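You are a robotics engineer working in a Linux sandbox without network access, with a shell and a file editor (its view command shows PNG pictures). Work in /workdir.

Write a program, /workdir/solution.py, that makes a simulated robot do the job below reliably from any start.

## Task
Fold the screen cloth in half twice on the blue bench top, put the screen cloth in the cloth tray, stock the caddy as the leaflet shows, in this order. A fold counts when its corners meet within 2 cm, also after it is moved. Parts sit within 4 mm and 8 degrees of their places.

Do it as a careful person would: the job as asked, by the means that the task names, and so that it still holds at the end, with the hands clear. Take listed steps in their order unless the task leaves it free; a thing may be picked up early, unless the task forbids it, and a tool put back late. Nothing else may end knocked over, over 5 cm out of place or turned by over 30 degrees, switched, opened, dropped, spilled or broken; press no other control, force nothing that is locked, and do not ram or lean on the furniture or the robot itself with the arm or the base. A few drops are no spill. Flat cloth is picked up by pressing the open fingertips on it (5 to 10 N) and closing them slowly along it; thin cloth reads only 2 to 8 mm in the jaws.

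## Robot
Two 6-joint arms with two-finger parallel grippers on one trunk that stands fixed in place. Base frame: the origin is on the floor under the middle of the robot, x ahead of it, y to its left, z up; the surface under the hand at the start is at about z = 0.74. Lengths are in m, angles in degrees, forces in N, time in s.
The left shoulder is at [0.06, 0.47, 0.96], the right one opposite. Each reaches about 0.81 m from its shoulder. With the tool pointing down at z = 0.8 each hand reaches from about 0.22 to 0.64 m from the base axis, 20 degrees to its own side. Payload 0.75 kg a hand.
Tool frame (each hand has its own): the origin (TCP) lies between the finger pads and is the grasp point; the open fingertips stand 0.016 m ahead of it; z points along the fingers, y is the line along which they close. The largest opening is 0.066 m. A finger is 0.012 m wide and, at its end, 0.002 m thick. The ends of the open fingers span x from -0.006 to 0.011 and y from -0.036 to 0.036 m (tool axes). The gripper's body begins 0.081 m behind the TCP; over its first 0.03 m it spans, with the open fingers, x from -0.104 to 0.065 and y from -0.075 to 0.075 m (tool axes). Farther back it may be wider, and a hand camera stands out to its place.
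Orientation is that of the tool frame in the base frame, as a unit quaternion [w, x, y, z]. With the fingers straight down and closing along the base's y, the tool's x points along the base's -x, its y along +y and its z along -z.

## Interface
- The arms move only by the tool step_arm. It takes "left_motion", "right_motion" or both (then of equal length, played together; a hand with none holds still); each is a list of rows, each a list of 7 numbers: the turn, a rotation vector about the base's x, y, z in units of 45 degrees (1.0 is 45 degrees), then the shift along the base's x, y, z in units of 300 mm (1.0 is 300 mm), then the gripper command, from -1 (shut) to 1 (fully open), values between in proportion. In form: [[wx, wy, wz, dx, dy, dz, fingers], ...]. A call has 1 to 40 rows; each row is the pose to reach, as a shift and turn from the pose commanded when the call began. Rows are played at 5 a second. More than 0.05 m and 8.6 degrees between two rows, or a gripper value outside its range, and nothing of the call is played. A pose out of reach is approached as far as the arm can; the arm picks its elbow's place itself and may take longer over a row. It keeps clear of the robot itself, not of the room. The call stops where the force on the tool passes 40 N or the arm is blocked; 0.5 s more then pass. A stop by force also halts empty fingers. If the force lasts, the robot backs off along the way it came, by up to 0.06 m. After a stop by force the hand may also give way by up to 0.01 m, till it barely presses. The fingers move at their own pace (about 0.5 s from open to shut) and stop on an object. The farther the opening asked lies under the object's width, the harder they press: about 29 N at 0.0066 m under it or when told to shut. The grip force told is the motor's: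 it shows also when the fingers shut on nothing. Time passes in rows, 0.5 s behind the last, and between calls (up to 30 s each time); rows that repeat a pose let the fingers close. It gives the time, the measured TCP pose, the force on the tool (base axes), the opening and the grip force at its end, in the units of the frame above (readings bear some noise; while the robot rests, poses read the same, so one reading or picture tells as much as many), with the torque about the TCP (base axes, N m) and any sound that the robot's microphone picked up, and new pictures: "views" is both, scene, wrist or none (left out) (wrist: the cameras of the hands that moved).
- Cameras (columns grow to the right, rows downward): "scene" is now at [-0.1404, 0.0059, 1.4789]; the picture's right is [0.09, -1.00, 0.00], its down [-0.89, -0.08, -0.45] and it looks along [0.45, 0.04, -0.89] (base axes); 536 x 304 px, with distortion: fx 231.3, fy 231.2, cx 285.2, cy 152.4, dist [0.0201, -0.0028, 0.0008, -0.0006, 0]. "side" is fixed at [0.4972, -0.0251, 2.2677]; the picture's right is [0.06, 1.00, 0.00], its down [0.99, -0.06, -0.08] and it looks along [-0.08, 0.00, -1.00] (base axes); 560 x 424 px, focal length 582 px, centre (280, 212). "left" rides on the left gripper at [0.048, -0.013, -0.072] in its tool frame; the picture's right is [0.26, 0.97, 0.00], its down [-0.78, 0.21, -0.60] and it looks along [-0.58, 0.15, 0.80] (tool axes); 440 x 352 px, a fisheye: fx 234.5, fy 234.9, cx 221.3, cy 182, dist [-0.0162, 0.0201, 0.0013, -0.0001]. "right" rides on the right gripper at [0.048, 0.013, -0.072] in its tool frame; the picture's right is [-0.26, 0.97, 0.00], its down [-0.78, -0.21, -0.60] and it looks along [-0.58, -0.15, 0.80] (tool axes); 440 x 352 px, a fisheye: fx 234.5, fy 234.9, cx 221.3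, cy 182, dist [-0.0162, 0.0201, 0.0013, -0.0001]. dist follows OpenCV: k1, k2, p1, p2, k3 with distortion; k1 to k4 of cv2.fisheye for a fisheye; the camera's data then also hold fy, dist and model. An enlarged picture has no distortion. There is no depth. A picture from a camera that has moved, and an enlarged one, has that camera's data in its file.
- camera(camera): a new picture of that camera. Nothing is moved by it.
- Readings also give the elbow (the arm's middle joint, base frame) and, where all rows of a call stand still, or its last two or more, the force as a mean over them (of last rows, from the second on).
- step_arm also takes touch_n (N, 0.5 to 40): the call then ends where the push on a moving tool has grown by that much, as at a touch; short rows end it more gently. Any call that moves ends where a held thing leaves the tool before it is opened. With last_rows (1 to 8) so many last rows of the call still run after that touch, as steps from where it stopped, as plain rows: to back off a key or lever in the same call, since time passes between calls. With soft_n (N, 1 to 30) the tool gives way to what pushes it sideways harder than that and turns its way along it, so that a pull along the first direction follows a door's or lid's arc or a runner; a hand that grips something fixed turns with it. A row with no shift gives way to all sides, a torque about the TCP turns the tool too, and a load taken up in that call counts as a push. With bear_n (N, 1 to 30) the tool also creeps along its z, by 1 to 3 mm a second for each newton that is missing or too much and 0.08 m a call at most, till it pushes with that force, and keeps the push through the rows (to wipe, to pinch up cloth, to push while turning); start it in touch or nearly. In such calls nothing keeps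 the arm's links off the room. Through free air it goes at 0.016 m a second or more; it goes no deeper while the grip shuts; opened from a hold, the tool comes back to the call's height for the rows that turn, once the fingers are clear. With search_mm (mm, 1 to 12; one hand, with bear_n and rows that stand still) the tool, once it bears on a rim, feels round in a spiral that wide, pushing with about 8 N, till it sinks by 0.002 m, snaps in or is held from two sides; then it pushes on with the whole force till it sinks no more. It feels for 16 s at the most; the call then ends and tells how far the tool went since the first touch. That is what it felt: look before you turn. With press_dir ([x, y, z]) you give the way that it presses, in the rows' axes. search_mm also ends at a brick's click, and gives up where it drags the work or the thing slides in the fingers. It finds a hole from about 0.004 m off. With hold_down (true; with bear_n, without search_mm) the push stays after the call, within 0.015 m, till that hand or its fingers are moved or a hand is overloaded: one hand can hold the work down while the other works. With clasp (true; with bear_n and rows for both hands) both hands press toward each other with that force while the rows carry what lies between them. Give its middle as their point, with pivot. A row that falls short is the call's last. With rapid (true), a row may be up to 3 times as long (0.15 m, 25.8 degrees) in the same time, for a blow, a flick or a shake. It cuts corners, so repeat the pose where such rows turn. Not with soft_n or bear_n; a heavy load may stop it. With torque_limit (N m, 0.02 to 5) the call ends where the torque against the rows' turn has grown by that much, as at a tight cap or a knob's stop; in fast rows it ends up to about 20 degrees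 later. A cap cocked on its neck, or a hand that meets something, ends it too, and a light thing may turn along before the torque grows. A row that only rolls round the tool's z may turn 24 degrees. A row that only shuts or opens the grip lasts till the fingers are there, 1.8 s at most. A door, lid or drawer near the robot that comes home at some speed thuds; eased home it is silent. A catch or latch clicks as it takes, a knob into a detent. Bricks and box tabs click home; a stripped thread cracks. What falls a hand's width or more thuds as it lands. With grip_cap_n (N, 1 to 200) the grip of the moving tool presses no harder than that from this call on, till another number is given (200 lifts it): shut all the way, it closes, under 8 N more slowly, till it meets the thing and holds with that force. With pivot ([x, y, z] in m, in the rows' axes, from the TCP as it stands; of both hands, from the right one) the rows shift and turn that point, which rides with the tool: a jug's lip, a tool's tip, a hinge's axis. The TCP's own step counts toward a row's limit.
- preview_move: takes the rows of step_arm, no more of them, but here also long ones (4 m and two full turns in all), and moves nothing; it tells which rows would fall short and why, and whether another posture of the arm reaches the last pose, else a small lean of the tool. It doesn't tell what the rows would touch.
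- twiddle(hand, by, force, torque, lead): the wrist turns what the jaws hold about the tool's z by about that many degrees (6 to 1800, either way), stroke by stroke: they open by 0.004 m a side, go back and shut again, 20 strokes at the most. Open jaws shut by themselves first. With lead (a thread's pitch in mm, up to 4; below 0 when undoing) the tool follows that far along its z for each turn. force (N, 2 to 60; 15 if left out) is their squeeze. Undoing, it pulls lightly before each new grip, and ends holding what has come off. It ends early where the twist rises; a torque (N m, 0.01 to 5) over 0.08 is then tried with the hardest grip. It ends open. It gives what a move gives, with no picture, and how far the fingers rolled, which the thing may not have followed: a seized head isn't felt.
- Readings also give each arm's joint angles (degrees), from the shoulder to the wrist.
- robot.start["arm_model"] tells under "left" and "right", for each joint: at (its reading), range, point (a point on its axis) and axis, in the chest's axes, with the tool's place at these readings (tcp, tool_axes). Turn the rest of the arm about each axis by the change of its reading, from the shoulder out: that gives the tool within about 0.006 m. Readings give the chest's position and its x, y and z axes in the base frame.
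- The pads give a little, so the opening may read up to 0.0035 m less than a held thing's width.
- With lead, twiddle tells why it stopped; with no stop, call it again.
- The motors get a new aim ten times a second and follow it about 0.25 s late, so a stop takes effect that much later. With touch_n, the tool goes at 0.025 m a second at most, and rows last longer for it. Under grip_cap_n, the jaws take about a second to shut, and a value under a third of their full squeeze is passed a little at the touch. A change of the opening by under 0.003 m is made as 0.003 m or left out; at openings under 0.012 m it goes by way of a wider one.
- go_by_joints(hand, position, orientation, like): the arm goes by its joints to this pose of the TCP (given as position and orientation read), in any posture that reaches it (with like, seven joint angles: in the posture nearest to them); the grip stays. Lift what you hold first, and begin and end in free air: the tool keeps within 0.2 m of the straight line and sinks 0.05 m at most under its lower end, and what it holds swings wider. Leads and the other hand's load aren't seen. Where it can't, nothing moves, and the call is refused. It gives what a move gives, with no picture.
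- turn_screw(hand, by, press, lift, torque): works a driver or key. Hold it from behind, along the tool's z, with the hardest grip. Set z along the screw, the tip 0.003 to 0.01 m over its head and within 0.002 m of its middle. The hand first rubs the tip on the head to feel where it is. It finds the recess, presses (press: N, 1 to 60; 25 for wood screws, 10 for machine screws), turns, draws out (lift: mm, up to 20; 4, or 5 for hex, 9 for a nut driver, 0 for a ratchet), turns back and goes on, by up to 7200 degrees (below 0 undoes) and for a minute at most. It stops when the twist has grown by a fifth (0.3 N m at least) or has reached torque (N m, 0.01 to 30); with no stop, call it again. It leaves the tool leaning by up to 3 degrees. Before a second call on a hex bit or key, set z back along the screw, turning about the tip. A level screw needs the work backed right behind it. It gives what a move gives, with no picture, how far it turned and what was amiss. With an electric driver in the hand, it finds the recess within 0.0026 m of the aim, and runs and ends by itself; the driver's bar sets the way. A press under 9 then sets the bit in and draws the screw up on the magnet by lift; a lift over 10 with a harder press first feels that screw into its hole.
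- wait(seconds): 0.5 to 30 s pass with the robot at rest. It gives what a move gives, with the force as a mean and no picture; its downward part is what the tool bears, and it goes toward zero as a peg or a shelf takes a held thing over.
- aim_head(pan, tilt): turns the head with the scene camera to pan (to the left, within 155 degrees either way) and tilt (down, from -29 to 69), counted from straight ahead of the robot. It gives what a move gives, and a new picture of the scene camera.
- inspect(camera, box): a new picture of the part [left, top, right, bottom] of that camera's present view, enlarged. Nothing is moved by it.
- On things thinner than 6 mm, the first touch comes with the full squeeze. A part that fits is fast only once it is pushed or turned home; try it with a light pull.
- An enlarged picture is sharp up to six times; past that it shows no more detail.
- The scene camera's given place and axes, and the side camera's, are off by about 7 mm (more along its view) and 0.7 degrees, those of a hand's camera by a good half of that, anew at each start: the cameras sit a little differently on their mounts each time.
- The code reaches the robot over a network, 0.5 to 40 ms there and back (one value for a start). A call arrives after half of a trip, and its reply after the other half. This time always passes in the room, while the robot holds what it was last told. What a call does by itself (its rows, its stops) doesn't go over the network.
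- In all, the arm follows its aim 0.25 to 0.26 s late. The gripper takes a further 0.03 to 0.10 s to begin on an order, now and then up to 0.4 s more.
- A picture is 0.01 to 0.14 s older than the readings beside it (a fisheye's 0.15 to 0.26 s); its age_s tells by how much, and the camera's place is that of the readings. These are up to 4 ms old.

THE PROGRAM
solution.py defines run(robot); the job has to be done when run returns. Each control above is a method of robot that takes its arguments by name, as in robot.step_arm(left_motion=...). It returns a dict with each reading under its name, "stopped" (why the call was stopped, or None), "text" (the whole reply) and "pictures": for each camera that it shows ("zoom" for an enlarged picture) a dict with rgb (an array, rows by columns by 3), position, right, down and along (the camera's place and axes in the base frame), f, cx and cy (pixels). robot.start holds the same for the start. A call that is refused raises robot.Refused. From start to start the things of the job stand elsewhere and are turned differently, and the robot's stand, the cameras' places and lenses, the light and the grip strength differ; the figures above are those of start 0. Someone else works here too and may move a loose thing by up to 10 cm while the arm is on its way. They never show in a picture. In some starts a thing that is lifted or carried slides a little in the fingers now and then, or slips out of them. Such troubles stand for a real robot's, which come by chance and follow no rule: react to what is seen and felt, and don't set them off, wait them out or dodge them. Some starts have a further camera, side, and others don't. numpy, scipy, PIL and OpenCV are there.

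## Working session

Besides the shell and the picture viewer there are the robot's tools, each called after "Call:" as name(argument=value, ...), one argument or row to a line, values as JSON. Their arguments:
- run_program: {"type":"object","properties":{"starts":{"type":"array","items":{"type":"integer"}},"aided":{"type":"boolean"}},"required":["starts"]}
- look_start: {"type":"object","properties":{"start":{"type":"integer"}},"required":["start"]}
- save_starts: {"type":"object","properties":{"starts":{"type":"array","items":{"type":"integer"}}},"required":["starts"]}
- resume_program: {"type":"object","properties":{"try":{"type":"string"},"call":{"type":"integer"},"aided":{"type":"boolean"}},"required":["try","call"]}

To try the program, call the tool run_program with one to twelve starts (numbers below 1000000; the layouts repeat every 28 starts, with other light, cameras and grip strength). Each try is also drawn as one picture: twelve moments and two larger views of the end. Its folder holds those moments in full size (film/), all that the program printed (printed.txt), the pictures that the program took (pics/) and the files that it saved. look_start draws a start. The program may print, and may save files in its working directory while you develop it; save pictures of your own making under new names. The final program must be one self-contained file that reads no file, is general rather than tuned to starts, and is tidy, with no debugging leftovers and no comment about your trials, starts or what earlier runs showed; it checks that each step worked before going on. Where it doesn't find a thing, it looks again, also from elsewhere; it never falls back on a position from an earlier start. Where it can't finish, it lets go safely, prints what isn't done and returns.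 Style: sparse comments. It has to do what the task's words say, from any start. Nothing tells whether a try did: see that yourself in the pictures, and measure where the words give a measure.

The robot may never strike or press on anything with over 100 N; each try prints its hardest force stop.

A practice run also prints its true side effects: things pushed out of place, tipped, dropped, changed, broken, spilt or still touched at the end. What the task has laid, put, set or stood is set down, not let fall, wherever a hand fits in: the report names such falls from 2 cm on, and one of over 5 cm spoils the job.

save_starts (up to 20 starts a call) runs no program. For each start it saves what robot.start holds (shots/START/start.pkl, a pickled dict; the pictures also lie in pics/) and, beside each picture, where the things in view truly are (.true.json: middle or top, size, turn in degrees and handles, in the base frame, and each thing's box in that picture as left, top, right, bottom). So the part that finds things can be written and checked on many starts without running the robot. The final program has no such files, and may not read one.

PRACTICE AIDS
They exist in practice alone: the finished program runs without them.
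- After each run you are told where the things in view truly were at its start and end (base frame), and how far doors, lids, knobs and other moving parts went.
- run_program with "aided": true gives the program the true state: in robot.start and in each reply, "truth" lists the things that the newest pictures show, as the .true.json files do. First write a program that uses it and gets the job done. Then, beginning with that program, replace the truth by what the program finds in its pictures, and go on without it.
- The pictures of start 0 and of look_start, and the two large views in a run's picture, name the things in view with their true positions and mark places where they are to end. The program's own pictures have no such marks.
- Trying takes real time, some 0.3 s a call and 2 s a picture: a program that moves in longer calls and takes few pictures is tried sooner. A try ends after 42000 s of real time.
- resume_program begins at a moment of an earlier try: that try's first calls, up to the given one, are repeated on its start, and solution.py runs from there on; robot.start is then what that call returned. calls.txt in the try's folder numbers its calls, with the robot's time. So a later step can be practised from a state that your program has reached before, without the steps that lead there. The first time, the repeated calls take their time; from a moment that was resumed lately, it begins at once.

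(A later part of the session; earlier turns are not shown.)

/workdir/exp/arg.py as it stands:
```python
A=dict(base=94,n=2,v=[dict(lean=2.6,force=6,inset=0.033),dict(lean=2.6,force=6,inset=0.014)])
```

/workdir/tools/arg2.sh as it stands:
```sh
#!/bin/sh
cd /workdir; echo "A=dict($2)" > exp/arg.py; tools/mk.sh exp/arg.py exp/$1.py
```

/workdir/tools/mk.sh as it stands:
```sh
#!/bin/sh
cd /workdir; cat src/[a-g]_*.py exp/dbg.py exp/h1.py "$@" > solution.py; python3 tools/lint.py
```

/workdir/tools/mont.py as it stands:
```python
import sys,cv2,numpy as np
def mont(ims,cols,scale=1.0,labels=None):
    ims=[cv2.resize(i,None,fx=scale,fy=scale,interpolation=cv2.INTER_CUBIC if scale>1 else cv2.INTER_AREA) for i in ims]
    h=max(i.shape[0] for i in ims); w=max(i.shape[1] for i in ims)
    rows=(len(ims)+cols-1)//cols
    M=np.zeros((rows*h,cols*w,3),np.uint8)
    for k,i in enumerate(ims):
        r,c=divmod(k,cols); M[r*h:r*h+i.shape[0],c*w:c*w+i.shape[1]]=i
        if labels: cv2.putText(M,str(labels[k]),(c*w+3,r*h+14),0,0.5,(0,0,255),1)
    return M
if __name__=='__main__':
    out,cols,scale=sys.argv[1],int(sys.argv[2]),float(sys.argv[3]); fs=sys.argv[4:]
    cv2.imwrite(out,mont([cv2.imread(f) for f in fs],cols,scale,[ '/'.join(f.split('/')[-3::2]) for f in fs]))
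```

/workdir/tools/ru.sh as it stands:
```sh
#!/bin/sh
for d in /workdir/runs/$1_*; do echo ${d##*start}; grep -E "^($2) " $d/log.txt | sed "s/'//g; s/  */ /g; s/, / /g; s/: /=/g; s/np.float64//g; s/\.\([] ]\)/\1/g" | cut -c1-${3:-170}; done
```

Call:
resume_program(
  try="084_start207",
  call=61,
  aided=true,
)

```text
start 207: the program ran to its end; ended at 118 s after 14 calls; force stops 0; side effects: cs cloth is still touched; picture: runs/090_start207/film.png
truly, at the start (base frame, m): screen cloth middle [0.395, 0.195, 0.741], its own corners [[0.235, 0.333, 0.741], [0.256, 0.036, 0.741], [0.554, 0.062, 0.742], [0.531, 0.35, 0.741]], 100% lying open; blue bench top top [0.535, 0.175, 0.74], turned -90.0 degrees; cloth tray inside top [0.385, 0.51, 0.744], turned -90.0 degrees; cleaning caddy middle [0.422, -0.049, 0.754], turned -177.0 degrees; solvent bottle middle [0.464, -0.297, 0.793], turned -41.0 degrees; screen spray middle [0.249, -0.109, 0.794], turned -102.0 degrees; finger cot tube middle [0.285, -0.393, 0.775], turned -169.0 degrees; air blower middle [0.25, -0.183, 0.794], turned -151.0 degrees; swab tube middle [0.261, -0.28, 0.783], turned -174.0 degrees; lens brush middle [0.224, -0.006, 0.78], turned 94.0 degrees; inspection torch middle [0.389, -0.315, 0.782], turned -103.0 degrees; sticker tub middle [0.361, -0.199, 0.769], turned 160.0 degrees; cloth tray middle [0.385, 0.51, 0.752], turned -90.0 degrees
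truly, at the end (base frame, m): screen cloth middle [0.414, 0.128, 0.746], its own corners [[0.547, 0.22, 0.742], [0.289, 0.176, 0.777], [0.292, 0.171, 0.784], [0.552, 0.211, 0.742]], 48% lying open; blue bench top top [0.535, 0.175, 0.74], turned -90.0 degrees; cloth tray inside top [0.385, 0.51, 0.744], turned -90.0 degrees; cleaning caddy middle [0.422, -0.049, 0.754], turned -177.0 degrees; solvent bottle middle [0.464, -0.297, 0.793], turned -41.0 degrees; screen spray middle [0.249, -0.109, 0.794], turned -102.0 degrees; finger cot tube middle [0.285, -0.393, 0.775], turned -169.0 degrees; air blower middle [0.25, -0.183, 0.794], turned -151.0 degrees; swab tube middle [0.261, -0.28, 0.783], turned -174.0 degrees; lens brush middle [0.224, -0.006, 0.78], turned 94.0 degrees; inspection torch middle [0.389, -0.315, 0.782], turned -103.0 degrees; sticker tub middle [0.361, -0.199, 0.769], turned 160.0 degrees; cloth tray middle [0.385, 0.51, 0.752], turned -90.0 degrees; leaflet middle [0.702, -0.072, 0.873], turned -94.0 degrees
```

Call:
resume_program(
  try="084_start198",
  call=59,
  aided=true,
)

```text
start 198: the program ran to its end; ended at 114 s after 14 calls; force stops 0; side effects: cs cloth is still touched; picture: runs/091_start198/film.png
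truly, at the start (base frame, m): screen cloth middle [0.481, -0.008, 0.741], its own corners [[0.313, 0.12, 0.741], [0.352, -0.175, 0.741], [0.647, -0.131, 0.742], [0.608, 0.154, 0.741]], 100% lying open; blue bench top top [0.585, -0.025, 0.74], turned -90.0 degrees; cloth tray inside top [0.435, 0.31, 0.744], turned -90.0 degrees; cleaning caddy middle [0.577, -0.279, 0.754], turned -90.0 degrees; solvent bottle middle [0.414, -0.362, 0.793], turned -158.0 degrees; screen spray middle [0.302, -0.28, 0.794], turned 130.0 degrees; finger cot tube middle [0.563, -0.492, 0.775], turned -1.0 degrees; air blower middle [0.291, -0.413, 0.794], turned 99.0 degrees; swab tube middle [0.467, -0.485, 0.783], turned -121.0 degrees; lens brush middle [0.428, -0.276, 0.78], turned -69.0 degrees; inspection torch middle [0.362, -0.579, 0.782], turned 43.0 degrees; sticker tub middle [0.374, -0.207, 0.769], turned -63.0 degrees; cloth tray middle [0.435, 0.31, 0.752], turned -90.0 degrees
truly, at the end (base frame, m): screen cloth middle [0.405, 0.081, 0.748], its own corners [[0.551, 0.149, 0.741], [0.288, 0.153, 0.78], [0.289, 0.148, 0.775], [0.553, 0.139, 0.742]], 48% lying open; blue bench top top [0.585, -0.025, 0.74], turned -90.0 degrees; cloth tray inside top [0.435, 0.31, 0.744], turned -90.0 degrees; cleaning caddy middle [0.577, -0.279, 0.754], turned -90.0 degrees; solvent bottle middle [0.414, -0.362, 0.793], turned -158.0 degrees; screen spray middle [0.302, -0.28, 0.794], turned 130.0 degrees; finger cot tube middle [0.563, -0.492, 0.775], turned -1.0 degrees; air blower middle [0.291, -0.413, 0.794], turned 99.0 degrees; swab tube middle [0.467, -0.485, 0.783], turned -121.0 degrees; lens brush middle [0.428, -0.276, 0.78], turned -69.0 degrees; inspection torch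 middle [0.362, -0.579, 0.782], turned 43.0 degrees; sticker tub middle [0.374, -0.207, 0.769], turned -63.0 degrees; cloth tray middle [0.435, 0.31, 0.752], turned -90.0 degrees
```

Call:
resume_program(
  try="084_start200",
  call=76,
  aided=true,
)

```text
start 200: the program ran to its end; ended at 151 s after 16 calls; force stops 0; side effects: cs cloth is still touched; picture: runs/092_start200/film.png
truly, at the start (base frame, m): screen cloth middle [0.408, 0.162, 0.741], its own corners [[0.249, 0.301, 0.741], [0.268, 0.004, 0.741], [0.566, 0.028, 0.742], [0.545, 0.316, 0.741]], 100% lying open; blue bench top top [0.535, 0.125, 0.74], turned -90.0 degrees; cloth tray inside top [0.385, 0.46, 0.744], turned -90.0 degrees; cleaning caddy middle [0.465, -0.237, 0.754], turned -92.0 degrees; solvent bottle middle [0.212, -0.112, 0.793], turned -21.0 degrees; screen spray middle [0.48, -0.032, 0.794], turned -90.0 degrees; finger cot tube middle [0.293, -0.414, 0.775], turned 147.0 degrees; air blower middle [0.338, -0.203, 0.794], turned -84.0 degrees; swab tube middle [0.289, -0.329, 0.783], turned 60.0 degrees; lens brush middle [0.314, -0.14, 0.78], turned -93.0 degrees; inspection torch middle [0.256, -0.038, 0.782], turned 156.0 degrees; sticker tub middle [0.225, -0.371, 0.769], turned -43.0 degrees; leaflet middle [0.702, -0.089, 0.873], turned -78.0 degrees; cloth tray middle [0.385, 0.46, 0.752], turned -90.0 degrees
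truly, at the end (base frame, m): screen cloth middle [0.423, 0.112, 0.745], its own corners [[0.522, 0.242, 0.742], [0.282, 0.11, 0.787], [0.261, 0.102, 0.741], [0.525, 0.236, 0.741]], 51% lying open; blue bench top top [0.535, 0.125, 0.74], turned -90.0 degrees; cloth tray inside top [0.385, 0.46, 0.744], turned -90.0 degrees; cleaning caddy middle [0.465, -0.237, 0.754], turned -92.0 degrees; solvent bottle middle [0.212, -0.112, 0.793], turned -21.0 degrees; screen spray middle [0.553, -0.42, 0.794], turned -130.0 degrees; finger cot tube middle [0.293, -0.414, 0.775], turned 147.0 degrees; air blower middle [0.338, -0.203, 0.794], turned -84.0 degrees; swab tube middle [0.289, -0.329, 0.783], turned 60.0 degrees; lens brush middle [0.314, -0.14, 0.78], turned -93.0 degrees; inspection torch middle [0.256, -0.038, 0.782], turned 156.0 degrees; sticker tub middle [0.225, -0.371, 0.769], turned -43.0 degrees; leaflet middle [0.702, -0.089, 0.873], turned -78.0 degrees; cloth tray middle [0.385, 0.46, 0.752], turned -90.0 degrees
```

Call:
resume_program(
  try="084_start207",
  call=61,
  aided=true,
)

```text
start 207: the program ran to its end; ended at 118 s after 15 calls; force stops 0; side effects: cs cloth is still touched; picture: runs/093_start207/film.png
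truly, at the start (base frame, m): screen cloth middle [0.395, 0.195, 0.741], its own corners [[0.235, 0.333, 0.741], [0.256, 0.036, 0.741], [0.554, 0.062, 0.742], [0.531, 0.35, 0.741]], 100% lying open; blue bench top top [0.535, 0.175, 0.74], turned -90.0 degrees; cloth tray inside top [0.385, 0.51, 0.744], turned -90.0 degrees; cleaning caddy middle [0.422, -0.049, 0.754], turned -177.0 degrees; solvent bottle middle [0.464, -0.297, 0.793], turned -41.0 degrees; screen spray middle [0.249, -0.109, 0.794], turned -102.0 degrees; finger cot tube middle [0.285, -0.393, 0.775], turned -169.0 degrees; air blower middle [0.25, -0.183, 0.794], turned -151.0 degrees; swab tube middle [0.261, -0.28, 0.783], turned -174.0 degrees; lens brush middle [0.224, -0.006, 0.78], turned 94.0 degrees; inspection torch middle [0.389, -0.315, 0.782], turned -103.0 degrees; sticker tub middle [0.361, -0.199, 0.769], turned 160.0 degrees; cloth tray middle [0.385, 0.51, 0.752], turned -90.0 degrees
truly, at the end (base frame, m): screen cloth middle [0.413, 0.128, 0.747], its own corners [[0.548, 0.219, 0.741], [0.28, 0.174, 0.783], [0.284, 0.175, 0.774], [0.549, 0.212, 0.741]], 48% lying open; blue bench top top [0.535, 0.175, 0.74], turned -90.0 degrees; cloth tray inside top [0.385, 0.51, 0.744], turned -90.0 degrees; cleaning caddy middle [0.422, -0.049, 0.754], turned -177.0 degrees; solvent bottle middle [0.464, -0.297, 0.793], turned -41.0 degrees; screen spray middle [0.249, -0.109, 0.794], turned -102.0 degrees; finger cot tube middle [0.285, -0.393, 0.775], turned -169.0 degrees; air blower middle [0.25, -0.183, 0.794], turned -151.0 degrees; swab tube middle [0.261, -0.28, 0.783], turned -174.0 degrees; lens brush middle [0.224, -0.006, 0.78], turned 94.0 degrees; inspection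 torch middle [0.389, -0.315, 0.782], turned -103.0 degrees; sticker tub middle [0.361, -0.199, 0.769], turned 160.0 degrees; cloth tray middle [0.385, 0.51, 0.752], turned -90.0 degrees; leaflet middle [0.702, -0.072, 0.873], turned -94.0 degrees
```

```bash
cd /workdir && for r in 088 089 090 091 092 093; do tools/ru.sh $r 'VAR|N land|down|harder|C' 130; done; python3 tools/mont.py v/a.png 6 0.6 $(for r in 088 091 089 092 090 093; do for t in d c l; do ls runs/${r}_*/t_$t.png; done; done)
```

```text
198
VAR {lean=2.8 force=6}
N land #5 [-5.8 5.2] None 3.2 3.3
down # 5 left [ 0.275 0.138 0.759 -94.746 21.865 3.339] gap 0.0448 F [-3.5 8.0 14.6] 0.8
C take #13 (-1 9 0) (-2 5 7) c3,c2 (134 71) (-121 57) 5.9 4.4
200
VAR {lean=2.8 force=6}
N land #5 [-5.4 3.8] -6.0 3.5 3.2
down # 5 left [ 0.288 0.091 0.759 -65.45 22.186 3.167] gap 0.0443 F [-3.6 5.6 11.3] 0.0
harder 0.0086 25.0
C take #14 (0 8 1) (-2 -0 12) c3,c2 (138 70) (-125 60) 10.5 8.1
207
VAR {lean=2.8 force=6}
N land #5 [-6.1 3.3] -6.2 3.2 3.2
down # 5 left [ 0.275 0.158 0.759 -83.724 22.23 3.155] gap 0.0447 F [-5.5 8.2 10.9] 1.0
C take #13 (-4 10 0) (-2 5 -7) c3,c2 (144 60) (-119 56) 3.0 3.0
198
VAR {gap=0.04 lean=2.8 force=6}
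N land #5 [-5.5 4.6] None 3.0 3.3
down # 5 left [ 0.273 0.138 0.759 -94.404 21.878 3.274] gap 0.0403 F [-4.1 8.6 11.6] 0.1
C take #13 (-3 10 -1) (-1 5 5) c3,c2 (139 65) (-125 58) 5.2 4.8
200
VAR {gap=0.04 lean=2.8 force=6}
N land #6 [-5.5 2.8] None 3.5 3.3
down # 6 left [ 0.286 0.089 0.759 -65.735 22.271 3.327] gap 0.0405 F [-3.7 8.3 14.0] 0.1
harder 0.0089 28.5
C take #15 (-0 7 1) (22 -2 46) c3,c2 (140 69) (-156 60) 10.3 8.9
207
VAR {gap=0.04 lean=2.8 force=6}
N land #5 [-5.4 3.8] -5.3 3.1 3.4
down # 5 left [ 0.273 0.159 0.759 -84.006 22.241 3.386] gap 0.0406 F [-3.3 8.7 11.7] 0.9
harder 0.009 18.6
C take #14 (-0 7 0) (-4 -0 9) c3,c2 (142 61) (-126 61) 9.0 7.8
```

View /workdir/v/a.png

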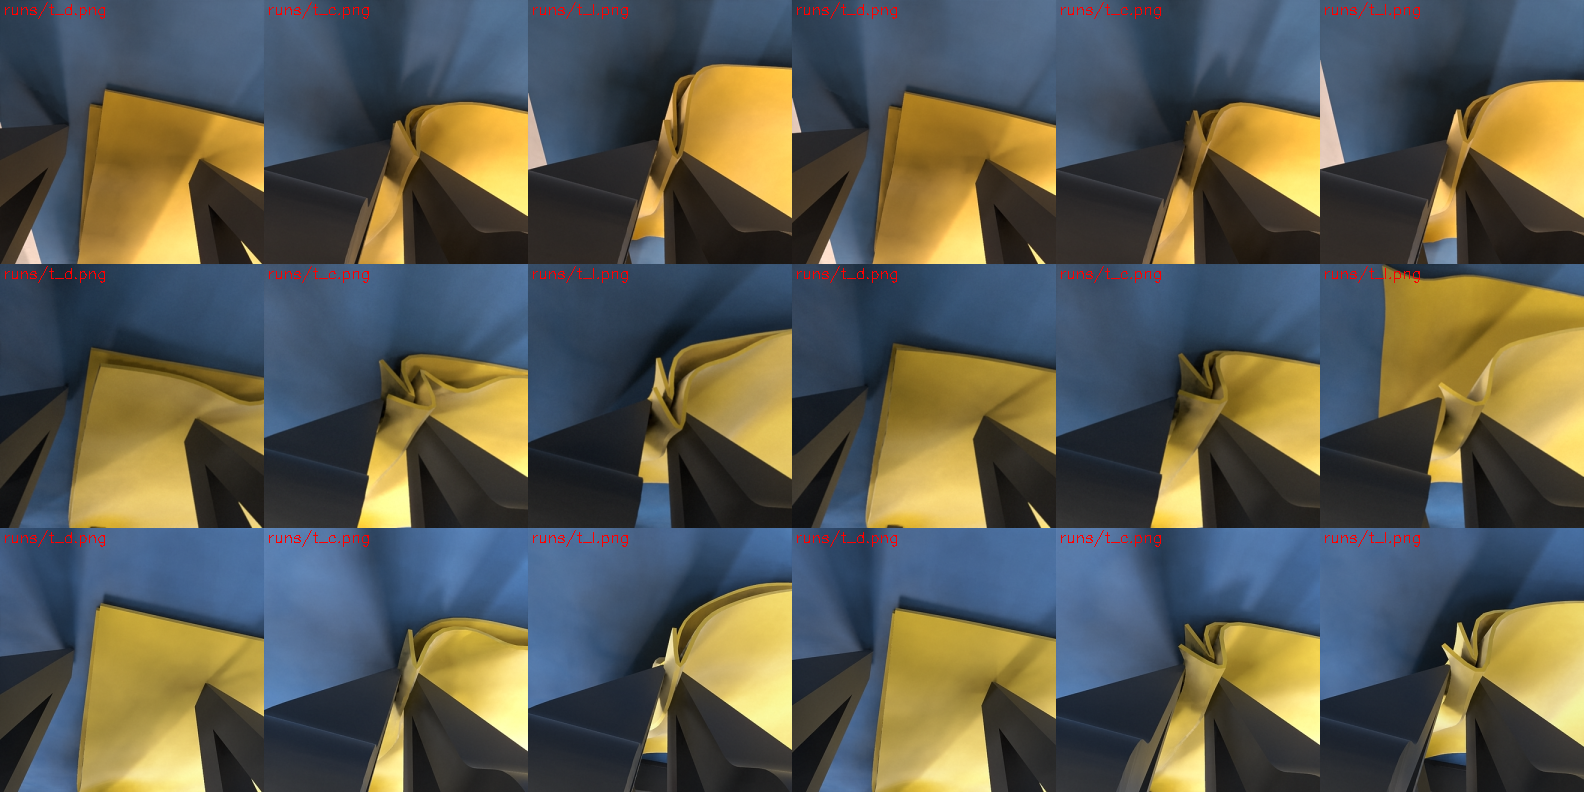

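```bash
cd /workdir && tools/arg2.sh e52 "base=94,n=2,v=[dict(lean=2.6,force=6,inset=0.033),dict(lean=2.6,force=6,inset=0.014)]"
```

```text
(no output)
```

Call:
resume_program(
  try="084_start200",
  call=76,
  aided=true,
)

```text
start 200: the program ran to its end; ended at 149 s after 14 calls; force stops 0; side effects: cs cloth is still touched; picture: runs/094_start200/film.png
truly, at the start (base frame, m): screen cloth middle [0.408, 0.162, 0.741], its own corners [[0.249, 0.301, 0.741], [0.268, 0.004, 0.741], [0.566, 0.028, 0.742], [0.545, 0.316, 0.741]], 100% lying open; blue bench top top [0.535, 0.125, 0.74], turned -90.0 degrees; cloth tray inside top [0.385, 0.46, 0.744], turned -90.0 degrees; cleaning caddy middle [0.465, -0.237, 0.754], turned -92.0 degrees; solvent bottle middle [0.212, -0.112, 0.793], turned -21.0 degrees; screen spray middle [0.48, -0.032, 0.794], turned -90.0 degrees; finger cot tube middle [0.293, -0.414, 0.775], turned 147.0 degrees; air blower middle [0.338, -0.203, 0.794], turned -84.0 degrees; swab tube middle [0.289, -0.329, 0.783], turned 60.0 degrees; lens brush middle [0.314, -0.14, 0.78], turned -93.0 degrees; inspection torch middle [0.256, -0.038, 0.782], turned 156.0 degrees; sticker tub middle [0.225, -0.371, 0.769], turned -43.0 degrees; leaflet middle [0.702, -0.089, 0.873], turned -78.0 degrees; cloth tray middle [0.385, 0.46, 0.752], turned -90.0 degrees
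truly, at the end (base frame, m): screen cloth middle [0.421, 0.111, 0.748], its own corners [[0.514, 0.242, 0.743], [0.283, 0.106, 0.786], [0.294, 0.113, 0.786], [0.521, 0.236, 0.742]], 47% lying open; blue bench top top [0.535, 0.125, 0.74], turned -90.0 degrees; cloth tray inside top [0.385, 0.46, 0.744], turned -90.0 degrees; cleaning caddy middle [0.465, -0.237, 0.754], turned -92.0 degrees; solvent bottle middle [0.212, -0.112, 0.793], turned -21.0 degrees; screen spray middle [0.553, -0.42, 0.794], turned -130.0 degrees; finger cot tube middle [0.293, -0.414, 0.775], turned 147.0 degrees; air blower middle [0.338, -0.203, 0.794], turned -84.0 degrees; swab tube middle [0.289, -0.329, 0.783], turned 60.0 degrees; lens brush middle [0.314, -0.14, 0.78], turned -93.0 degrees; inspection torch middle [0.256, -0.038, 0.782], turned 156.0 degrees; sticker tub middle [0.225, -0.371, 0.769], turned -43.0 degrees; leaflet middle [0.702, -0.089, 0.873], turned -78.0 degrees; cloth tray middle [0.385, 0.46, 0.752], turned -90.0 degrees
```

Call:
resume_program(
  try="084_start207",
  call=61,
  aided=true,
)

```text
start 207: the program ran to its end; ended at 117 s after 14 calls; force stops 0; side effects: cs cloth is still touched; picture: runs/095_start207/film.png
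truly, at the start (base frame, m): screen cloth middle [0.395, 0.195, 0.741], its own corners [[0.235, 0.333, 0.741], [0.256, 0.036, 0.741], [0.554, 0.062, 0.742], [0.531, 0.35, 0.741]], 100% lying open; blue bench top top [0.535, 0.175, 0.74], turned -90.0 degrees; cloth tray inside top [0.385, 0.51, 0.744], turned -90.0 degrees; cleaning caddy middle [0.422, -0.049, 0.754], turned -177.0 degrees; solvent bottle middle [0.464, -0.297, 0.793], turned -41.0 degrees; screen spray middle [0.249, -0.109, 0.794], turned -102.0 degrees; finger cot tube middle [0.285, -0.393, 0.775], turned -169.0 degrees; air blower middle [0.25, -0.183, 0.794], turned -151.0 degrees; swab tube middle [0.261, -0.28, 0.783], turned -174.0 degrees; lens brush middle [0.224, -0.006, 0.78], turned 94.0 degrees; inspection torch middle [0.389, -0.315, 0.782], turned -103.0 degrees; sticker tub middle [0.361, -0.199, 0.769], turned 160.0 degrees; cloth tray middle [0.385, 0.51, 0.752], turned -90.0 degrees
truly, at the end (base frame, m): screen cloth middle [0.41, 0.131, 0.748], its own corners [[0.532, 0.232, 0.741], [0.282, 0.17, 0.79], [0.289, 0.169, 0.785], [0.549, 0.211, 0.742]], 47% lying open; blue bench top top [0.535, 0.175, 0.74], turned -90.0 degrees; cloth tray inside top [0.385, 0.51, 0.744], turned -90.0 degrees; cleaning caddy middle [0.422, -0.049, 0.754], turned -177.0 degrees; solvent bottle middle [0.464, -0.297, 0.793], turned -41.0 degrees; screen spray middle [0.249, -0.109, 0.794], turned -102.0 degrees; finger cot tube middle [0.285, -0.393, 0.775], turned -169.0 degrees; air blower middle [0.25, -0.183, 0.794], turned -151.0 degrees; swab tube middle [0.261, -0.28, 0.783], turned -174.0 degrees; lens brush middle [0.224, -0.006, 0.78], turned 94.0 degrees; inspection torch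 middle [0.389, -0.315, 0.782], turned -103.0 degrees; sticker tub middle [0.361, -0.199, 0.769], turned 160.0 degrees; cloth tray middle [0.385, 0.51, 0.752], turned -90.0 degrees; leaflet middle [0.702, -0.072, 0.873], turned -94.0 degrees
```

Call:
resume_program(
  try="084_start200",
  call=76,
  aided=true,
)

```text
start 200: the program ran to its end; ended at 149 s after 14 calls; force stops 0; side effects: cs cloth is still touched; picture: runs/096_start200/film.png
truly, at the start (base frame, m): screen cloth middle [0.408, 0.162, 0.741], its own corners [[0.249, 0.301, 0.741], [0.268, 0.004, 0.741], [0.566, 0.028, 0.742], [0.545, 0.316, 0.741]], 100% lying open; blue bench top top [0.535, 0.125, 0.74], turned -90.0 degrees; cloth tray inside top [0.385, 0.46, 0.744], turned -90.0 degrees; cleaning caddy middle [0.465, -0.237, 0.754], turned -92.0 degrees; solvent bottle middle [0.212, -0.112, 0.793], turned -21.0 degrees; screen spray middle [0.48, -0.032, 0.794], turned -90.0 degrees; finger cot tube middle [0.293, -0.414, 0.775], turned 147.0 degrees; air blower middle [0.338, -0.203, 0.794], turned -84.0 degrees; swab tube middle [0.289, -0.329, 0.783], turned 60.0 degrees; lens brush middle [0.314, -0.14, 0.78], turned -93.0 degrees; inspection torch middle [0.256, -0.038, 0.782], turned 156.0 degrees; sticker tub middle [0.225, -0.371, 0.769], turned -43.0 degrees; leaflet middle [0.702, -0.089, 0.873], turned -78.0 degrees; cloth tray middle [0.385, 0.46, 0.752], turned -90.0 degrees
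truly, at the end (base frame, m): screen cloth middle [0.417, 0.114, 0.747], its own corners [[0.509, 0.247, 0.742], [0.288, 0.115, 0.784], [0.289, 0.114, 0.778], [0.513, 0.24, 0.741]], 47% lying open; blue bench top top [0.535, 0.125, 0.74], turned -90.0 degrees; cloth tray inside top [0.385, 0.46, 0.744], turned -90.0 degrees; cleaning caddy middle [0.465, -0.237, 0.754], turned -92.0 degrees; solvent bottle middle [0.212, -0.112, 0.793], turned -21.0 degrees; screen spray middle [0.553, -0.42, 0.794], turned -130.0 degrees; finger cot tube middle [0.293, -0.414, 0.775], turned 147.0 degrees; air blower middle [0.338, -0.203, 0.794], turned -84.0 degrees; swab tube middle [0.289, -0.329, 0.783], turned 60.0 degrees; lens brush middle [0.314, -0.14, 0.78], turned -93.0 degrees; inspection torch middle [0.256, -0.038, 0.782], turned 156.0 degrees; sticker tub middle [0.225, -0.371, 0.769], turned -43.0 degrees; leaflet middle [0.702, -0.089, 0.873], turned -78.0 degrees; cloth tray middle [0.385, 0.46, 0.752], turned -90.0 degrees
```

Call:
resume_program(
  try="084_start207",
  call=61,
  aided=true,
)

```text
start 207: the program ran to its end; ended at 117 s after 14 calls; force stops 0; side effects: cs cloth is still touched; picture: runs/097_start207/film.png
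truly, at the start (base frame, m): screen cloth middle [0.395, 0.195, 0.741], its own corners [[0.235, 0.333, 0.741], [0.256, 0.036, 0.741], [0.554, 0.062, 0.742], [0.531, 0.35, 0.741]], 100% lying open; blue bench top top [0.535, 0.175, 0.74], turned -90.0 degrees; cloth tray inside top [0.385, 0.51, 0.744], turned -90.0 degrees; cleaning caddy middle [0.422, -0.049, 0.754], turned -177.0 degrees; solvent bottle middle [0.464, -0.297, 0.793], turned -41.0 degrees; screen spray middle [0.249, -0.109, 0.794], turned -102.0 degrees; finger cot tube middle [0.285, -0.393, 0.775], turned -169.0 degrees; air blower middle [0.25, -0.183, 0.794], turned -151.0 degrees; swab tube middle [0.261, -0.28, 0.783], turned -174.0 degrees; lens brush middle [0.224, -0.006, 0.78], turned 94.0 degrees; inspection torch middle [0.389, -0.315, 0.782], turned -103.0 degrees; sticker tub middle [0.361, -0.199, 0.769], turned 160.0 degrees; cloth tray middle [0.385, 0.51, 0.752], turned -90.0 degrees
truly, at the end (base frame, m): screen cloth middle [0.409, 0.132, 0.747], its own corners [[0.528, 0.237, 0.741], [0.29, 0.176, 0.782], [0.291, 0.177, 0.781], [0.55, 0.212, 0.742]], 48% lying open; blue bench top top [0.535, 0.175, 0.74], turned -90.0 degrees; cloth tray inside top [0.385, 0.51, 0.744], turned -90.0 degrees; cleaning caddy middle [0.422, -0.049, 0.754], turned -177.0 degrees; solvent bottle middle [0.464, -0.297, 0.793], turned -41.0 degrees; screen spray middle [0.249, -0.109, 0.794], turned -102.0 degrees; finger cot tube middle [0.285, -0.393, 0.775], turned -169.0 degrees; air blower middle [0.25, -0.183, 0.794], turned -151.0 degrees; swab tube middle [0.261, -0.28, 0.783], turned -174.0 degrees; lens brush middle [0.224, -0.006, 0.78], turned 94.0 degrees; inspection torch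 middle [0.389, -0.315, 0.782], turned -103.0 degrees; sticker tub middle [0.361, -0.199, 0.769], turned 160.0 degrees; cloth tray middle [0.385, 0.51, 0.752], turned -90.0 degrees; leaflet middle [0.702, -0.072, 0.873], turned -94.0 degrees
```

```bash
cd /workdir && for r in 094 095 096 097; do tools/ru.sh $r 'VAR|N land|harder|C' 130; done; python3 tools/mont.py v/a.png 6 0.6 $(for r in 094 096 095 097; do for t in d c l; do ls runs/${r}_*/t_$t.png; done; done)
```

```text
200
VAR {lean=2.6 force=6 inset=0.033}
N land #5 [-5.5 3.3] -6.3 3.4 2.9
C take #13 (-4 8 1) (-13 -2 0) c3,c2 (136 71) (-121 56) 7.0 6.7
207
VAR {lean=2.6 force=6 inset=0.033}
N land #5 [-6.1 4.2] -5.7 3.1 2.8
C take #13 (-14 23 -1) (-7 2 5) c3,c2 (141 60) (-122 54) 3.6 3.6
200
VAR {lean=2.6 force=6 inset=0.014}
N land #5 [-5.5 3.6] None 3.6 2.6
C take #13 (-1 8 1) (-0 1 6) c3,c2 (131 78) (-126 59) 6.5 4.6
207
VAR {lean=2.6 force=6 inset=0.014}
N land #5 [-6 4.4] -6.2 3.2 2.9
C take #13 (-18 28 -1) (-1 -1 1) c3,c2 (143 61) (-119 62) 3.6 3.7
```

View /workdir/v/a.png

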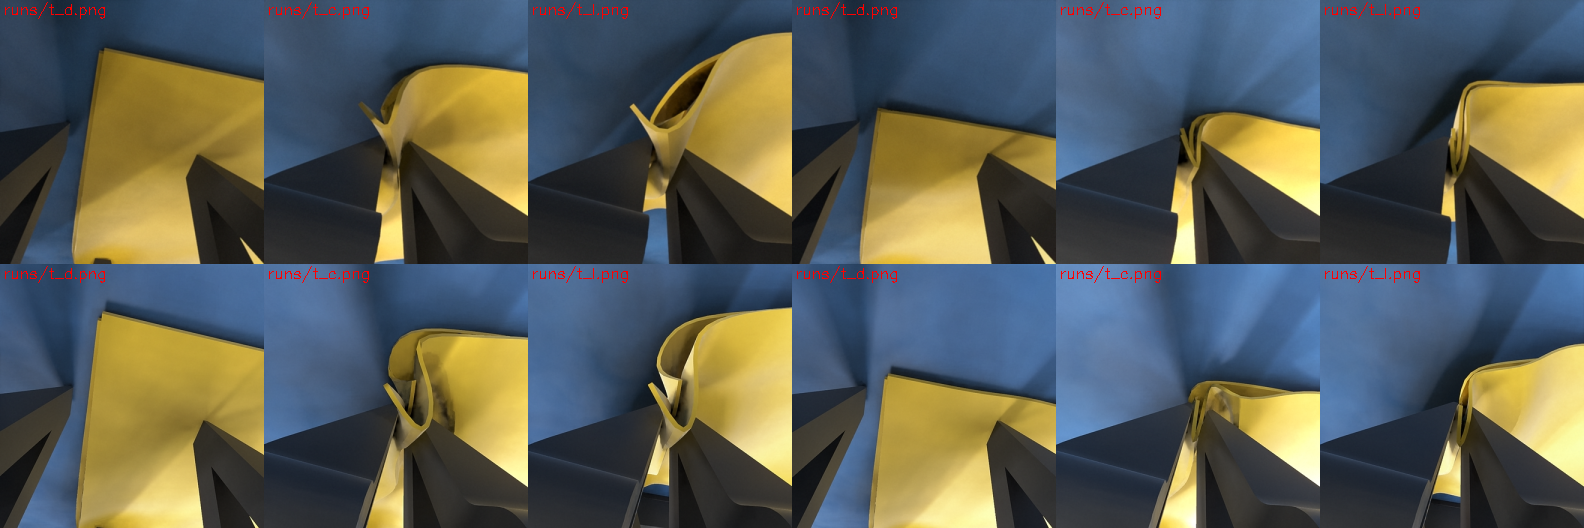

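```bash
cd /workdir && for r in 088 089 090 091 092 093 094 095 096 097; do tools/ru.sh $r 'STOP|down|closed' 110; done; cut -c1-200 runs/097_start207/calls.txt | tail -12; grep -l "left hand): the held" runs/08[14]*/log.txt | wc -l; for d in runs/081* runs/084*; do echo $d $(grep -B2 "N closed" $d/log.txt | grep -c STOP) $(grep "N closed" $d/log.txt | cut -d' ' -f4) $(grep "C f1" $d/log.txt | cut -d' ' -f4-9) '|' $(grep "C take" $d/log.txt | cut -d' ' -f4-9) $(grep "N land" $d/log.txt | head -1| cut -d' ' -f4-); done
```

```text
198
down # 5 left [ 0.275 0.138 0.759 -94.746 21.865 3.339] gap 0.0448 F [-3.5 8.0 14.6] 0.8
closed # 10 left [ 0.29 0.134 0.76 -94.909 22.208 3.219] gap 0.0059 F [-10.5 6.4 13.1] 26.3
200
down # 5 left [ 0.288 0.091 0.759 -65.45 22.186 3.167] gap 0.0443 F [-3.6 5.6 11.3] 0.0
closed # 10 left [ 0.3 0.096 0.76 -65.907 22.58 2.885] gap 0.0105 F [-6.7 5.9 8.1] 18.2
207
down # 5 left [ 0.275 0.158 0.759 -83.724 22.23 3.155] gap 0.0447 F [-5.5 8.2 10.9] 1.0
closed # 10 left [ 0.291 0.158 0.76 -84.06 22.302 3.034] gap 0.003 F [-6.7 4.4 9.5] 17.4
198
down # 5 left [ 0.273 0.138 0.759 -94.404 21.878 3.274] gap 0.0403 F [-4.1 8.6 11.6] 0.1
closed # 10 left [ 0.287 0.135 0.76 -94.74 21.694 3.335] gap 0.0052 F [-9.0 7.6 13.6] 19.3
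200
down # 6 left [ 0.286 0.089 0.759 -65.735 22.271 3.327] gap 0.0405 F [-3.7 8.3 14.0] 0.1
closed # 11 left [ 0.296 0.093 0.76 -65.705 22.381 2.813] gap 0.0103 F [-7.1 7.2 11.4] 18.0
207
down # 5 left [ 0.273 0.159 0.759 -84.006 22.241 3.386] gap 0.0406 F [-3.3 8.7 11.7] 0.9
closed # 10 left [ 0.287 0.159 0.759 -84.055 22.294 3.042] gap 0.009 F [-9.4 6.3 9.0] 18.8
200
down # 5 left [ 0.292 0.082 0.759 -65.514 22.285 2.94 ] gap 0.0443 F [-0.7 1.9 12.3] 0.0
closed # 10 left [ 0.305 0.088 0.76 -65.901 22.417 2.994] gap 0.007 F [-7.0 5.4 6.6] 19.4
207
down # 5 left [ 0.276 0.15 0.759 -83.581 22.089 2.838] gap 0.0447 F [-4.0 8.3 12.9] 0.0
closed # 10 left [ 0.291 0.15 0.759 -84.262 22.222 3.201] gap 0.0036 F [-9.6 2.7 9.1] 17.3
200
down # 5 left [ 0.283 0.1 0.76 -65.495 22.25 2.641] gap 0.0446 F [-2.4 4.7 10.8] 0.9
closed # 10 left [ 0.295 0.104 0.761 -65.625 22.665 2.649] gap 0.0065 F [-5.5 3.4 9.2] 18.1
207
down # 5 left [ 0.273 0.169 0.759 -83.825 22.002 2.893] gap 0.0447 F [-5.7 7.5 12.2] 0.8
closed # 10 left [ 0.29 0.169 0.76 -84.15 22.592 3.128] gap 0.0036 F [-7.8 2.9 11.1] 16.8
64 110.9 s step_arm
65 111.9 s step_arm
66 111.9 s camera
67 111.9 s camera
68 112.0 s inspect
69 115.4 s step_arm
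70 115.4 s camera
71 115.5 s inspect
72 117.2 s step_arm
73 117.2 s camera
74 117.3 s inspect
75 117.3 s inspect
1
runs/081_start142 0 11.0 (5 7 1) (4 4 2) | (3 6 1) (35 16 78) [-5. 2.7] None 3.3 3.4
runs/081_start144 0 2.2 5.0 (13 5 1) (11 31 0) | (-2 17 -1) (-11 12 0) [-4.7 2.9] -5.3 4.4 2.8
runs/081_start145 0 6.8 (4 6 1) (2 1 2) | (-0 7 1) (-3 -0 21) [-5.2 3.9] None 2.7 3.0
runs/081_start146 0 6.5 (5 6 1) (3 9 0) | (-0 7 1) (-7 4 5) [-5.7 2. ] -7.9 2.2 2.8
runs/081_start152 0 8.4 (4 7 1) (4 8 2) | (2 8 1) (-8 3 6) [-6. 4.6] None 3.4 2.8
runs/081_start153 1 2.3 2.7 2.7 1.9 (25 2 0) (24 43 0) | [-5.8 3.8] -5.9 3.5 3.1
runs/081_start154 0 3.2 2.9 4.8 (8 7 2) (7 8 2) | (-15 22 -1) (-0 -2 4) [-3.8 2.6] -5.4 4.9 3.0
runs/081_start158 0 8.6 (3 6 1) (3 2 2) | (-0 6 1) (1 2 10) [-4.5 3.9] None 3.4 3.3
runs/081_start161 0 5.5 (4 4 2) (4 9 2) | (0 5 1) (-7 6 7) [-4.8 4.7] None 2.1 2.8
runs/081_start165 0 (1 9 1) (-52 47 4) |
runs/081_start167 0 5.9 (4 4 2) (2 3 2) | (1 5 1) (-7 0 9) [-4.4 4.2] None 3.4 3.1
runs/081_start179 0 3.4 3.6 (2 9 0) (1 4 2) | (-18 27 0) (-0 -1 9) [-4.3 3. ] -3.7 3.9 3.1
runs/084_start193 0 9.7 (7 6 2) (5 3 2) | (3 6 1) (41 10 74) [-6.4 4.7] -6.7 4.0 2.6
runs/084_start198 0 9.6 (5 6 1) (5 7 0) | (2 7 0) (36 10 74) [-5. 3.9] None 3.1 2.8
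runs/084_start200 0 10.8 (3 5 1) (1 2 2) | (-0 7 1) (34 12 74) [-5.8 3.6] None 3.3 2.5
runs/084_start207 0 9.2 (3 7 1) (1 3 1) | (-0 7 1) (-1 1 8) [-6.3 4.3] -6.2 3.0 2.6
runs/084_start209 0 5.6 (2 8 0) (3 2 1) | (-1 9 0) (-8 0 6) [-3.8 2.8] -3.8 3.5 2.7
runs/084_start221 0 2.5 (9 4 2) (31 -6 2) | (8 5 2) (8 -5 1) [-4.8 3.4] -6.1 4.0 2.7
```

```bash
cd /workdir && tools/arg2.sh e52 "base=98,n=3,v=[dict(gap=0.035,lean=2.3,force=6,inset=0.022,back=0.0,lead=0.002)]"
```

```text
(no output)
```

Call:
resume_program(
  try="084_start198",
  call=59,
  aided=true,
)

```text
start 198: the program ran to its end; ended at 114 s after 14 calls; force stops 0; side effects: cs cloth is still touched; picture: runs/098_start198/film.png
truly, at the start (base frame, m): screen cloth middle [0.481, -0.008, 0.741], its own corners [[0.313, 0.12, 0.741], [0.352, -0.175, 0.741], [0.647, -0.131, 0.742], [0.608, 0.154, 0.741]], 100% lying open; blue bench top top [0.585, -0.025, 0.74], turned -90.0 degrees; cloth tray inside top [0.435, 0.31, 0.744], turned -90.0 degrees; cleaning caddy middle [0.577, -0.279, 0.754], turned -90.0 degrees; solvent bottle middle [0.414, -0.362, 0.793], turned -158.0 degrees; screen spray middle [0.302, -0.28, 0.794], turned 130.0 degrees; finger cot tube middle [0.563, -0.492, 0.775], turned -1.0 degrees; air blower middle [0.291, -0.413, 0.794], turned 99.0 degrees; swab tube middle [0.467, -0.485, 0.783], turned -121.0 degrees; lens brush middle [0.428, -0.276, 0.78], turned -69.0 degrees; inspection torch middle [0.362, -0.579, 0.782], turned 43.0 degrees; sticker tub middle [0.374, -0.207, 0.769], turned -63.0 degrees; cloth tray middle [0.435, 0.31, 0.752], turned -90.0 degrees
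truly, at the end (base frame, m): screen cloth middle [0.41, 0.079, 0.744], its own corners [[0.563, 0.141, 0.741], [0.288, 0.143, 0.781], [0.269, 0.153, 0.741], [0.561, 0.133, 0.741]], 50% lying open; blue bench top top [0.585, -0.025, 0.74], turned -90.0 degrees; cloth tray inside top [0.435, 0.31, 0.744], turned -90.0 degrees; cleaning caddy middle [0.577, -0.279, 0.754], turned -90.0 degrees; solvent bottle middle [0.414, -0.362, 0.793], turned -158.0 degrees; screen spray middle [0.302, -0.28, 0.794], turned 130.0 degrees; finger cot tube middle [0.563, -0.492, 0.775], turned -1.0 degrees; air blower middle [0.291, -0.413, 0.794], turned 99.0 degrees; swab tube middle [0.467, -0.485, 0.783], turned -121.0 degrees; lens brush middle [0.428, -0.276, 0.78], turned -69.0 degrees; inspection torch middle [0.362, -0.579, 0.782], turned 43.0 degrees; sticker tub middle [0.374, -0.207, 0.769], turned -63.0 degrees; cloth tray middle [0.435, 0.31, 0.752], turned -90.0 degrees
```

Call:
resume_program(
  try="084_start200",
  call=76,
  aided=true,
)

```text
start 200: the program ran to its end; ended at 150 s after 15 calls; force stops 0; side effects: cs cloth is still touched; picture: runs/099_start200/film.png
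truly, at the start (base frame, m): screen cloth middle [0.408, 0.162, 0.741], its own corners [[0.249, 0.301, 0.741], [0.268, 0.004, 0.741], [0.566, 0.028, 0.742], [0.545, 0.316, 0.741]], 100% lying open; blue bench top top [0.535, 0.125, 0.74], turned -90.0 degrees; cloth tray inside top [0.385, 0.46, 0.744], turned -90.0 degrees; cleaning caddy middle [0.465, -0.237, 0.754], turned -92.0 degrees; solvent bottle middle [0.212, -0.112, 0.793], turned -21.0 degrees; screen spray middle [0.48, -0.032, 0.794], turned -90.0 degrees; finger cot tube middle [0.293, -0.414, 0.775], turned 147.0 degrees; air blower middle [0.338, -0.203, 0.794], turned -84.0 degrees; swab tube middle [0.289, -0.329, 0.783], turned 60.0 degrees; lens brush middle [0.314, -0.14, 0.78], turned -93.0 degrees; inspection torch middle [0.256, -0.038, 0.782], turned 156.0 degrees; sticker tub middle [0.225, -0.371, 0.769], turned -43.0 degrees; leaflet middle [0.702, -0.089, 0.873], turned -78.0 degrees; cloth tray middle [0.385, 0.46, 0.752], turned -90.0 degrees
truly, at the end (base frame, m): screen cloth middle [0.425, 0.112, 0.744], its own corners [[0.525, 0.242, 0.742], [0.29, 0.109, 0.777], [0.266, 0.105, 0.741], [0.528, 0.236, 0.741]], 51% lying open; blue bench top top [0.535, 0.125, 0.74], turned -90.0 degrees; cloth tray inside top [0.385, 0.46, 0.744], turned -90.0 degrees; cleaning caddy middle [0.465, -0.237, 0.754], turned -92.0 degrees; solvent bottle middle [0.212, -0.112, 0.793], turned -21.0 degrees; screen spray middle [0.553, -0.42, 0.794], turned -130.0 degrees; finger cot tube middle [0.293, -0.414, 0.775], turned 147.0 degrees; air blower middle [0.338, -0.203, 0.794], turned -84.0 degrees; swab tube middle [0.289, -0.329, 0.783], turned 60.0 degrees; lens brush middle [0.314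, -0.14, 0.78], turned -93.0 degrees; inspection torch middle [0.256, -0.038, 0.782], turned 156.0 degrees; sticker tub middle [0.225, -0.371, 0.769], turned -43.0 degrees; leaflet middle [0.702, -0.089, 0.873], turned -78.0 degrees; cloth tray middle [0.385, 0.46, 0.752], turned -90.0 degrees
```

Call:
resume_program(
  try="084_start207",
  call=61,
  aided=true,
)

```text
start 207: the program ran to its end; ended at 118 s after 15 calls; force stops 0; side effects: cs cloth is still touched; picture: runs/100_start207/film.png
truly, at the start (base frame, m): screen cloth middle [0.395, 0.195, 0.741], its own corners [[0.235, 0.333, 0.741], [0.256, 0.036, 0.741], [0.554, 0.062, 0.742], [0.531, 0.35, 0.741]], 100% lying open; blue bench top top [0.535, 0.175, 0.74], turned -90.0 degrees; cloth tray inside top [0.385, 0.51, 0.744], turned -90.0 degrees; cleaning caddy middle [0.422, -0.049, 0.754], turned -177.0 degrees; solvent bottle middle [0.464, -0.297, 0.793], turned -41.0 degrees; screen spray middle [0.249, -0.109, 0.794], turned -102.0 degrees; finger cot tube middle [0.285, -0.393, 0.775], turned -169.0 degrees; air blower middle [0.25, -0.183, 0.794], turned -151.0 degrees; swab tube middle [0.261, -0.28, 0.783], turned -174.0 degrees; lens brush middle [0.224, -0.006, 0.78], turned 94.0 degrees; inspection torch middle [0.389, -0.315, 0.782], turned -103.0 degrees; sticker tub middle [0.361, -0.199, 0.769], turned 160.0 degrees; cloth tray middle [0.385, 0.51, 0.752], turned -90.0 degrees
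truly, at the end (base frame, m): screen cloth middle [0.414, 0.128, 0.747], its own corners [[0.551, 0.218, 0.742], [0.286, 0.176, 0.782], [0.287, 0.174, 0.774], [0.551, 0.211, 0.741]], 49% lying open; blue bench top top [0.535, 0.175, 0.74], turned -90.0 degrees; cloth tray inside top [0.385, 0.51, 0.744], turned -90.0 degrees; cleaning caddy middle [0.422, -0.049, 0.754], turned -177.0 degrees; solvent bottle middle [0.464, -0.297, 0.793], turned -41.0 degrees; screen spray middle [0.249, -0.109, 0.794], turned -102.0 degrees; finger cot tube middle [0.285, -0.393, 0.775], turned -169.0 degrees; air blower middle [0.25, -0.183, 0.794], turned -151.0 degrees; swab tube middle [0.261, -0.28, 0.783], turned -174.0 degrees; lens brush middle [0.224, -0.006, 0.78], turned 94.0 degrees; inspection torch middle [0.389, -0.315, 0.782], turned -103.0 degrees; sticker tub middle [0.361, -0.199, 0.769], turned 160.0 degrees; cloth tray middle [0.385, 0.51, 0.752], turned -90.0 degrees; leaflet middle [0.702, -0.072, 0.873], turned -94.0 degrees
```

```bash
cd /workdir && for r in 098 099 100; do tools/ru.sh $r 'N land|harder|C|STOP|down|closed' 130; done; python3 tools/mont.py v/a.png 3 0.7 $(for r in 098 099 100; do for t in d c l; do ls runs/${r}_*/t_$t.png; done; done)
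```

```text
198
N land #5 [-5.7 4.5] None 3.4 2.7
down # 5 left [ 0.271 0.14 0.759 -94.457 21.808 2.705] gap 0.0355 F [-3.6 6.0 12.0] 0.1
closed # 10 left [ 0.285 0.136 0.76 -94.363 21.97 2.196] gap 0.0019 F [-11.1 5.3 10.8] 20.2
C take #13 (2 8 0) (20 -9 40) c3,c2 (147 59) (-145 62) 1.9 1.9
200
N land #6 [-7 3.5] -7.2 3.9 2.5
down # 6 left [ 0.281 0.09 0.76 -65.34 22.292 2.455] gap 0.0354 F [-1.0 1.7 10.9] 0.8
closed # 11 left [ 0.295 0.097 0.761 -65.67 22.316 1.819] gap 0.0016 F [-7.0 5.7 8.0] 20.1
C take #14 (-0 7 1) (23 -7 36) c3,c2 (143 68) (-150 61) 1.6 1.6
207
N land #6 [-5.5 4.1] -5.4 2.8 2.6
down # 6 left [ 0.27 0.161 0.759 -83.7 21.709 2.648] gap 0.0351 F [-6.2 8.4 10.7] 0.0
closed # 11 left [ 0.286 0.16 0.759 -84.047 22.14 2.541] gap 0.004 F [-10.5 4.6 14.1] 17.1
C take #14 (1 7 1) (-1 2 8) c3,c2 (143 60) (-123 60) 4.0 4.0
```

View /workdir/v/a.png

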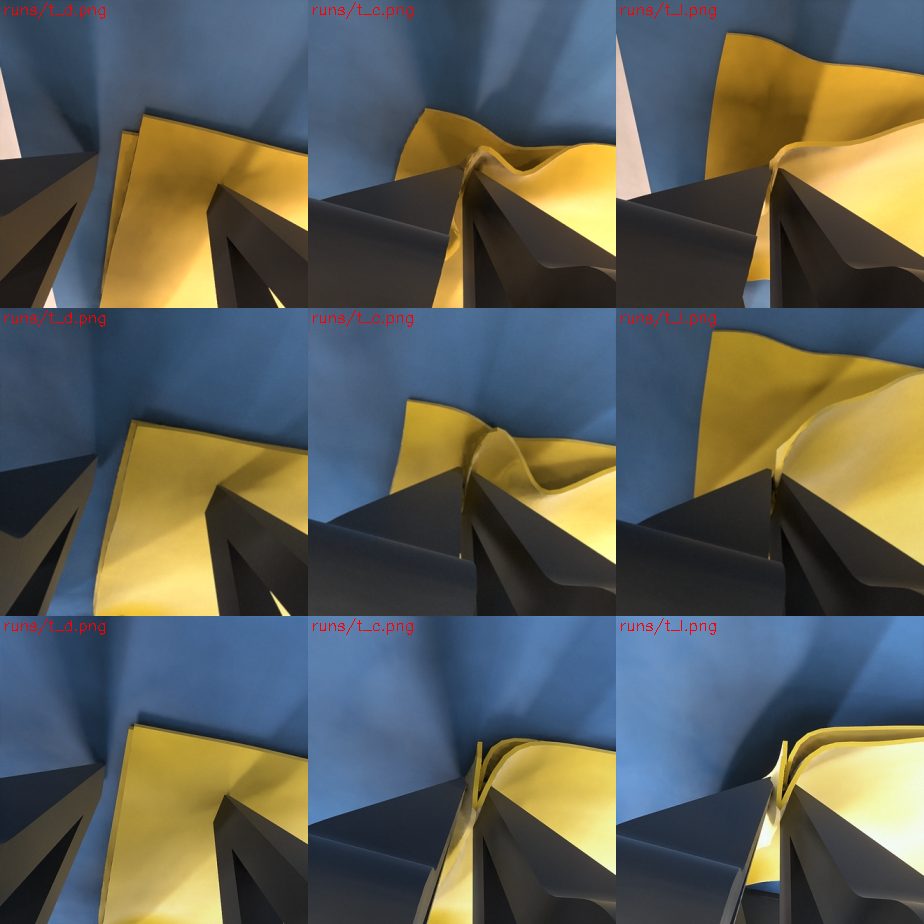

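```bash
cd /workdir && tools/arg2.sh e52 "base=101,n=3,v=[dict(gap=0.035,lean=3.5,force=6,inset=0.022,back=0.0,lead=0.0,ramp=1.0)]"
```

```text
(no output)
```

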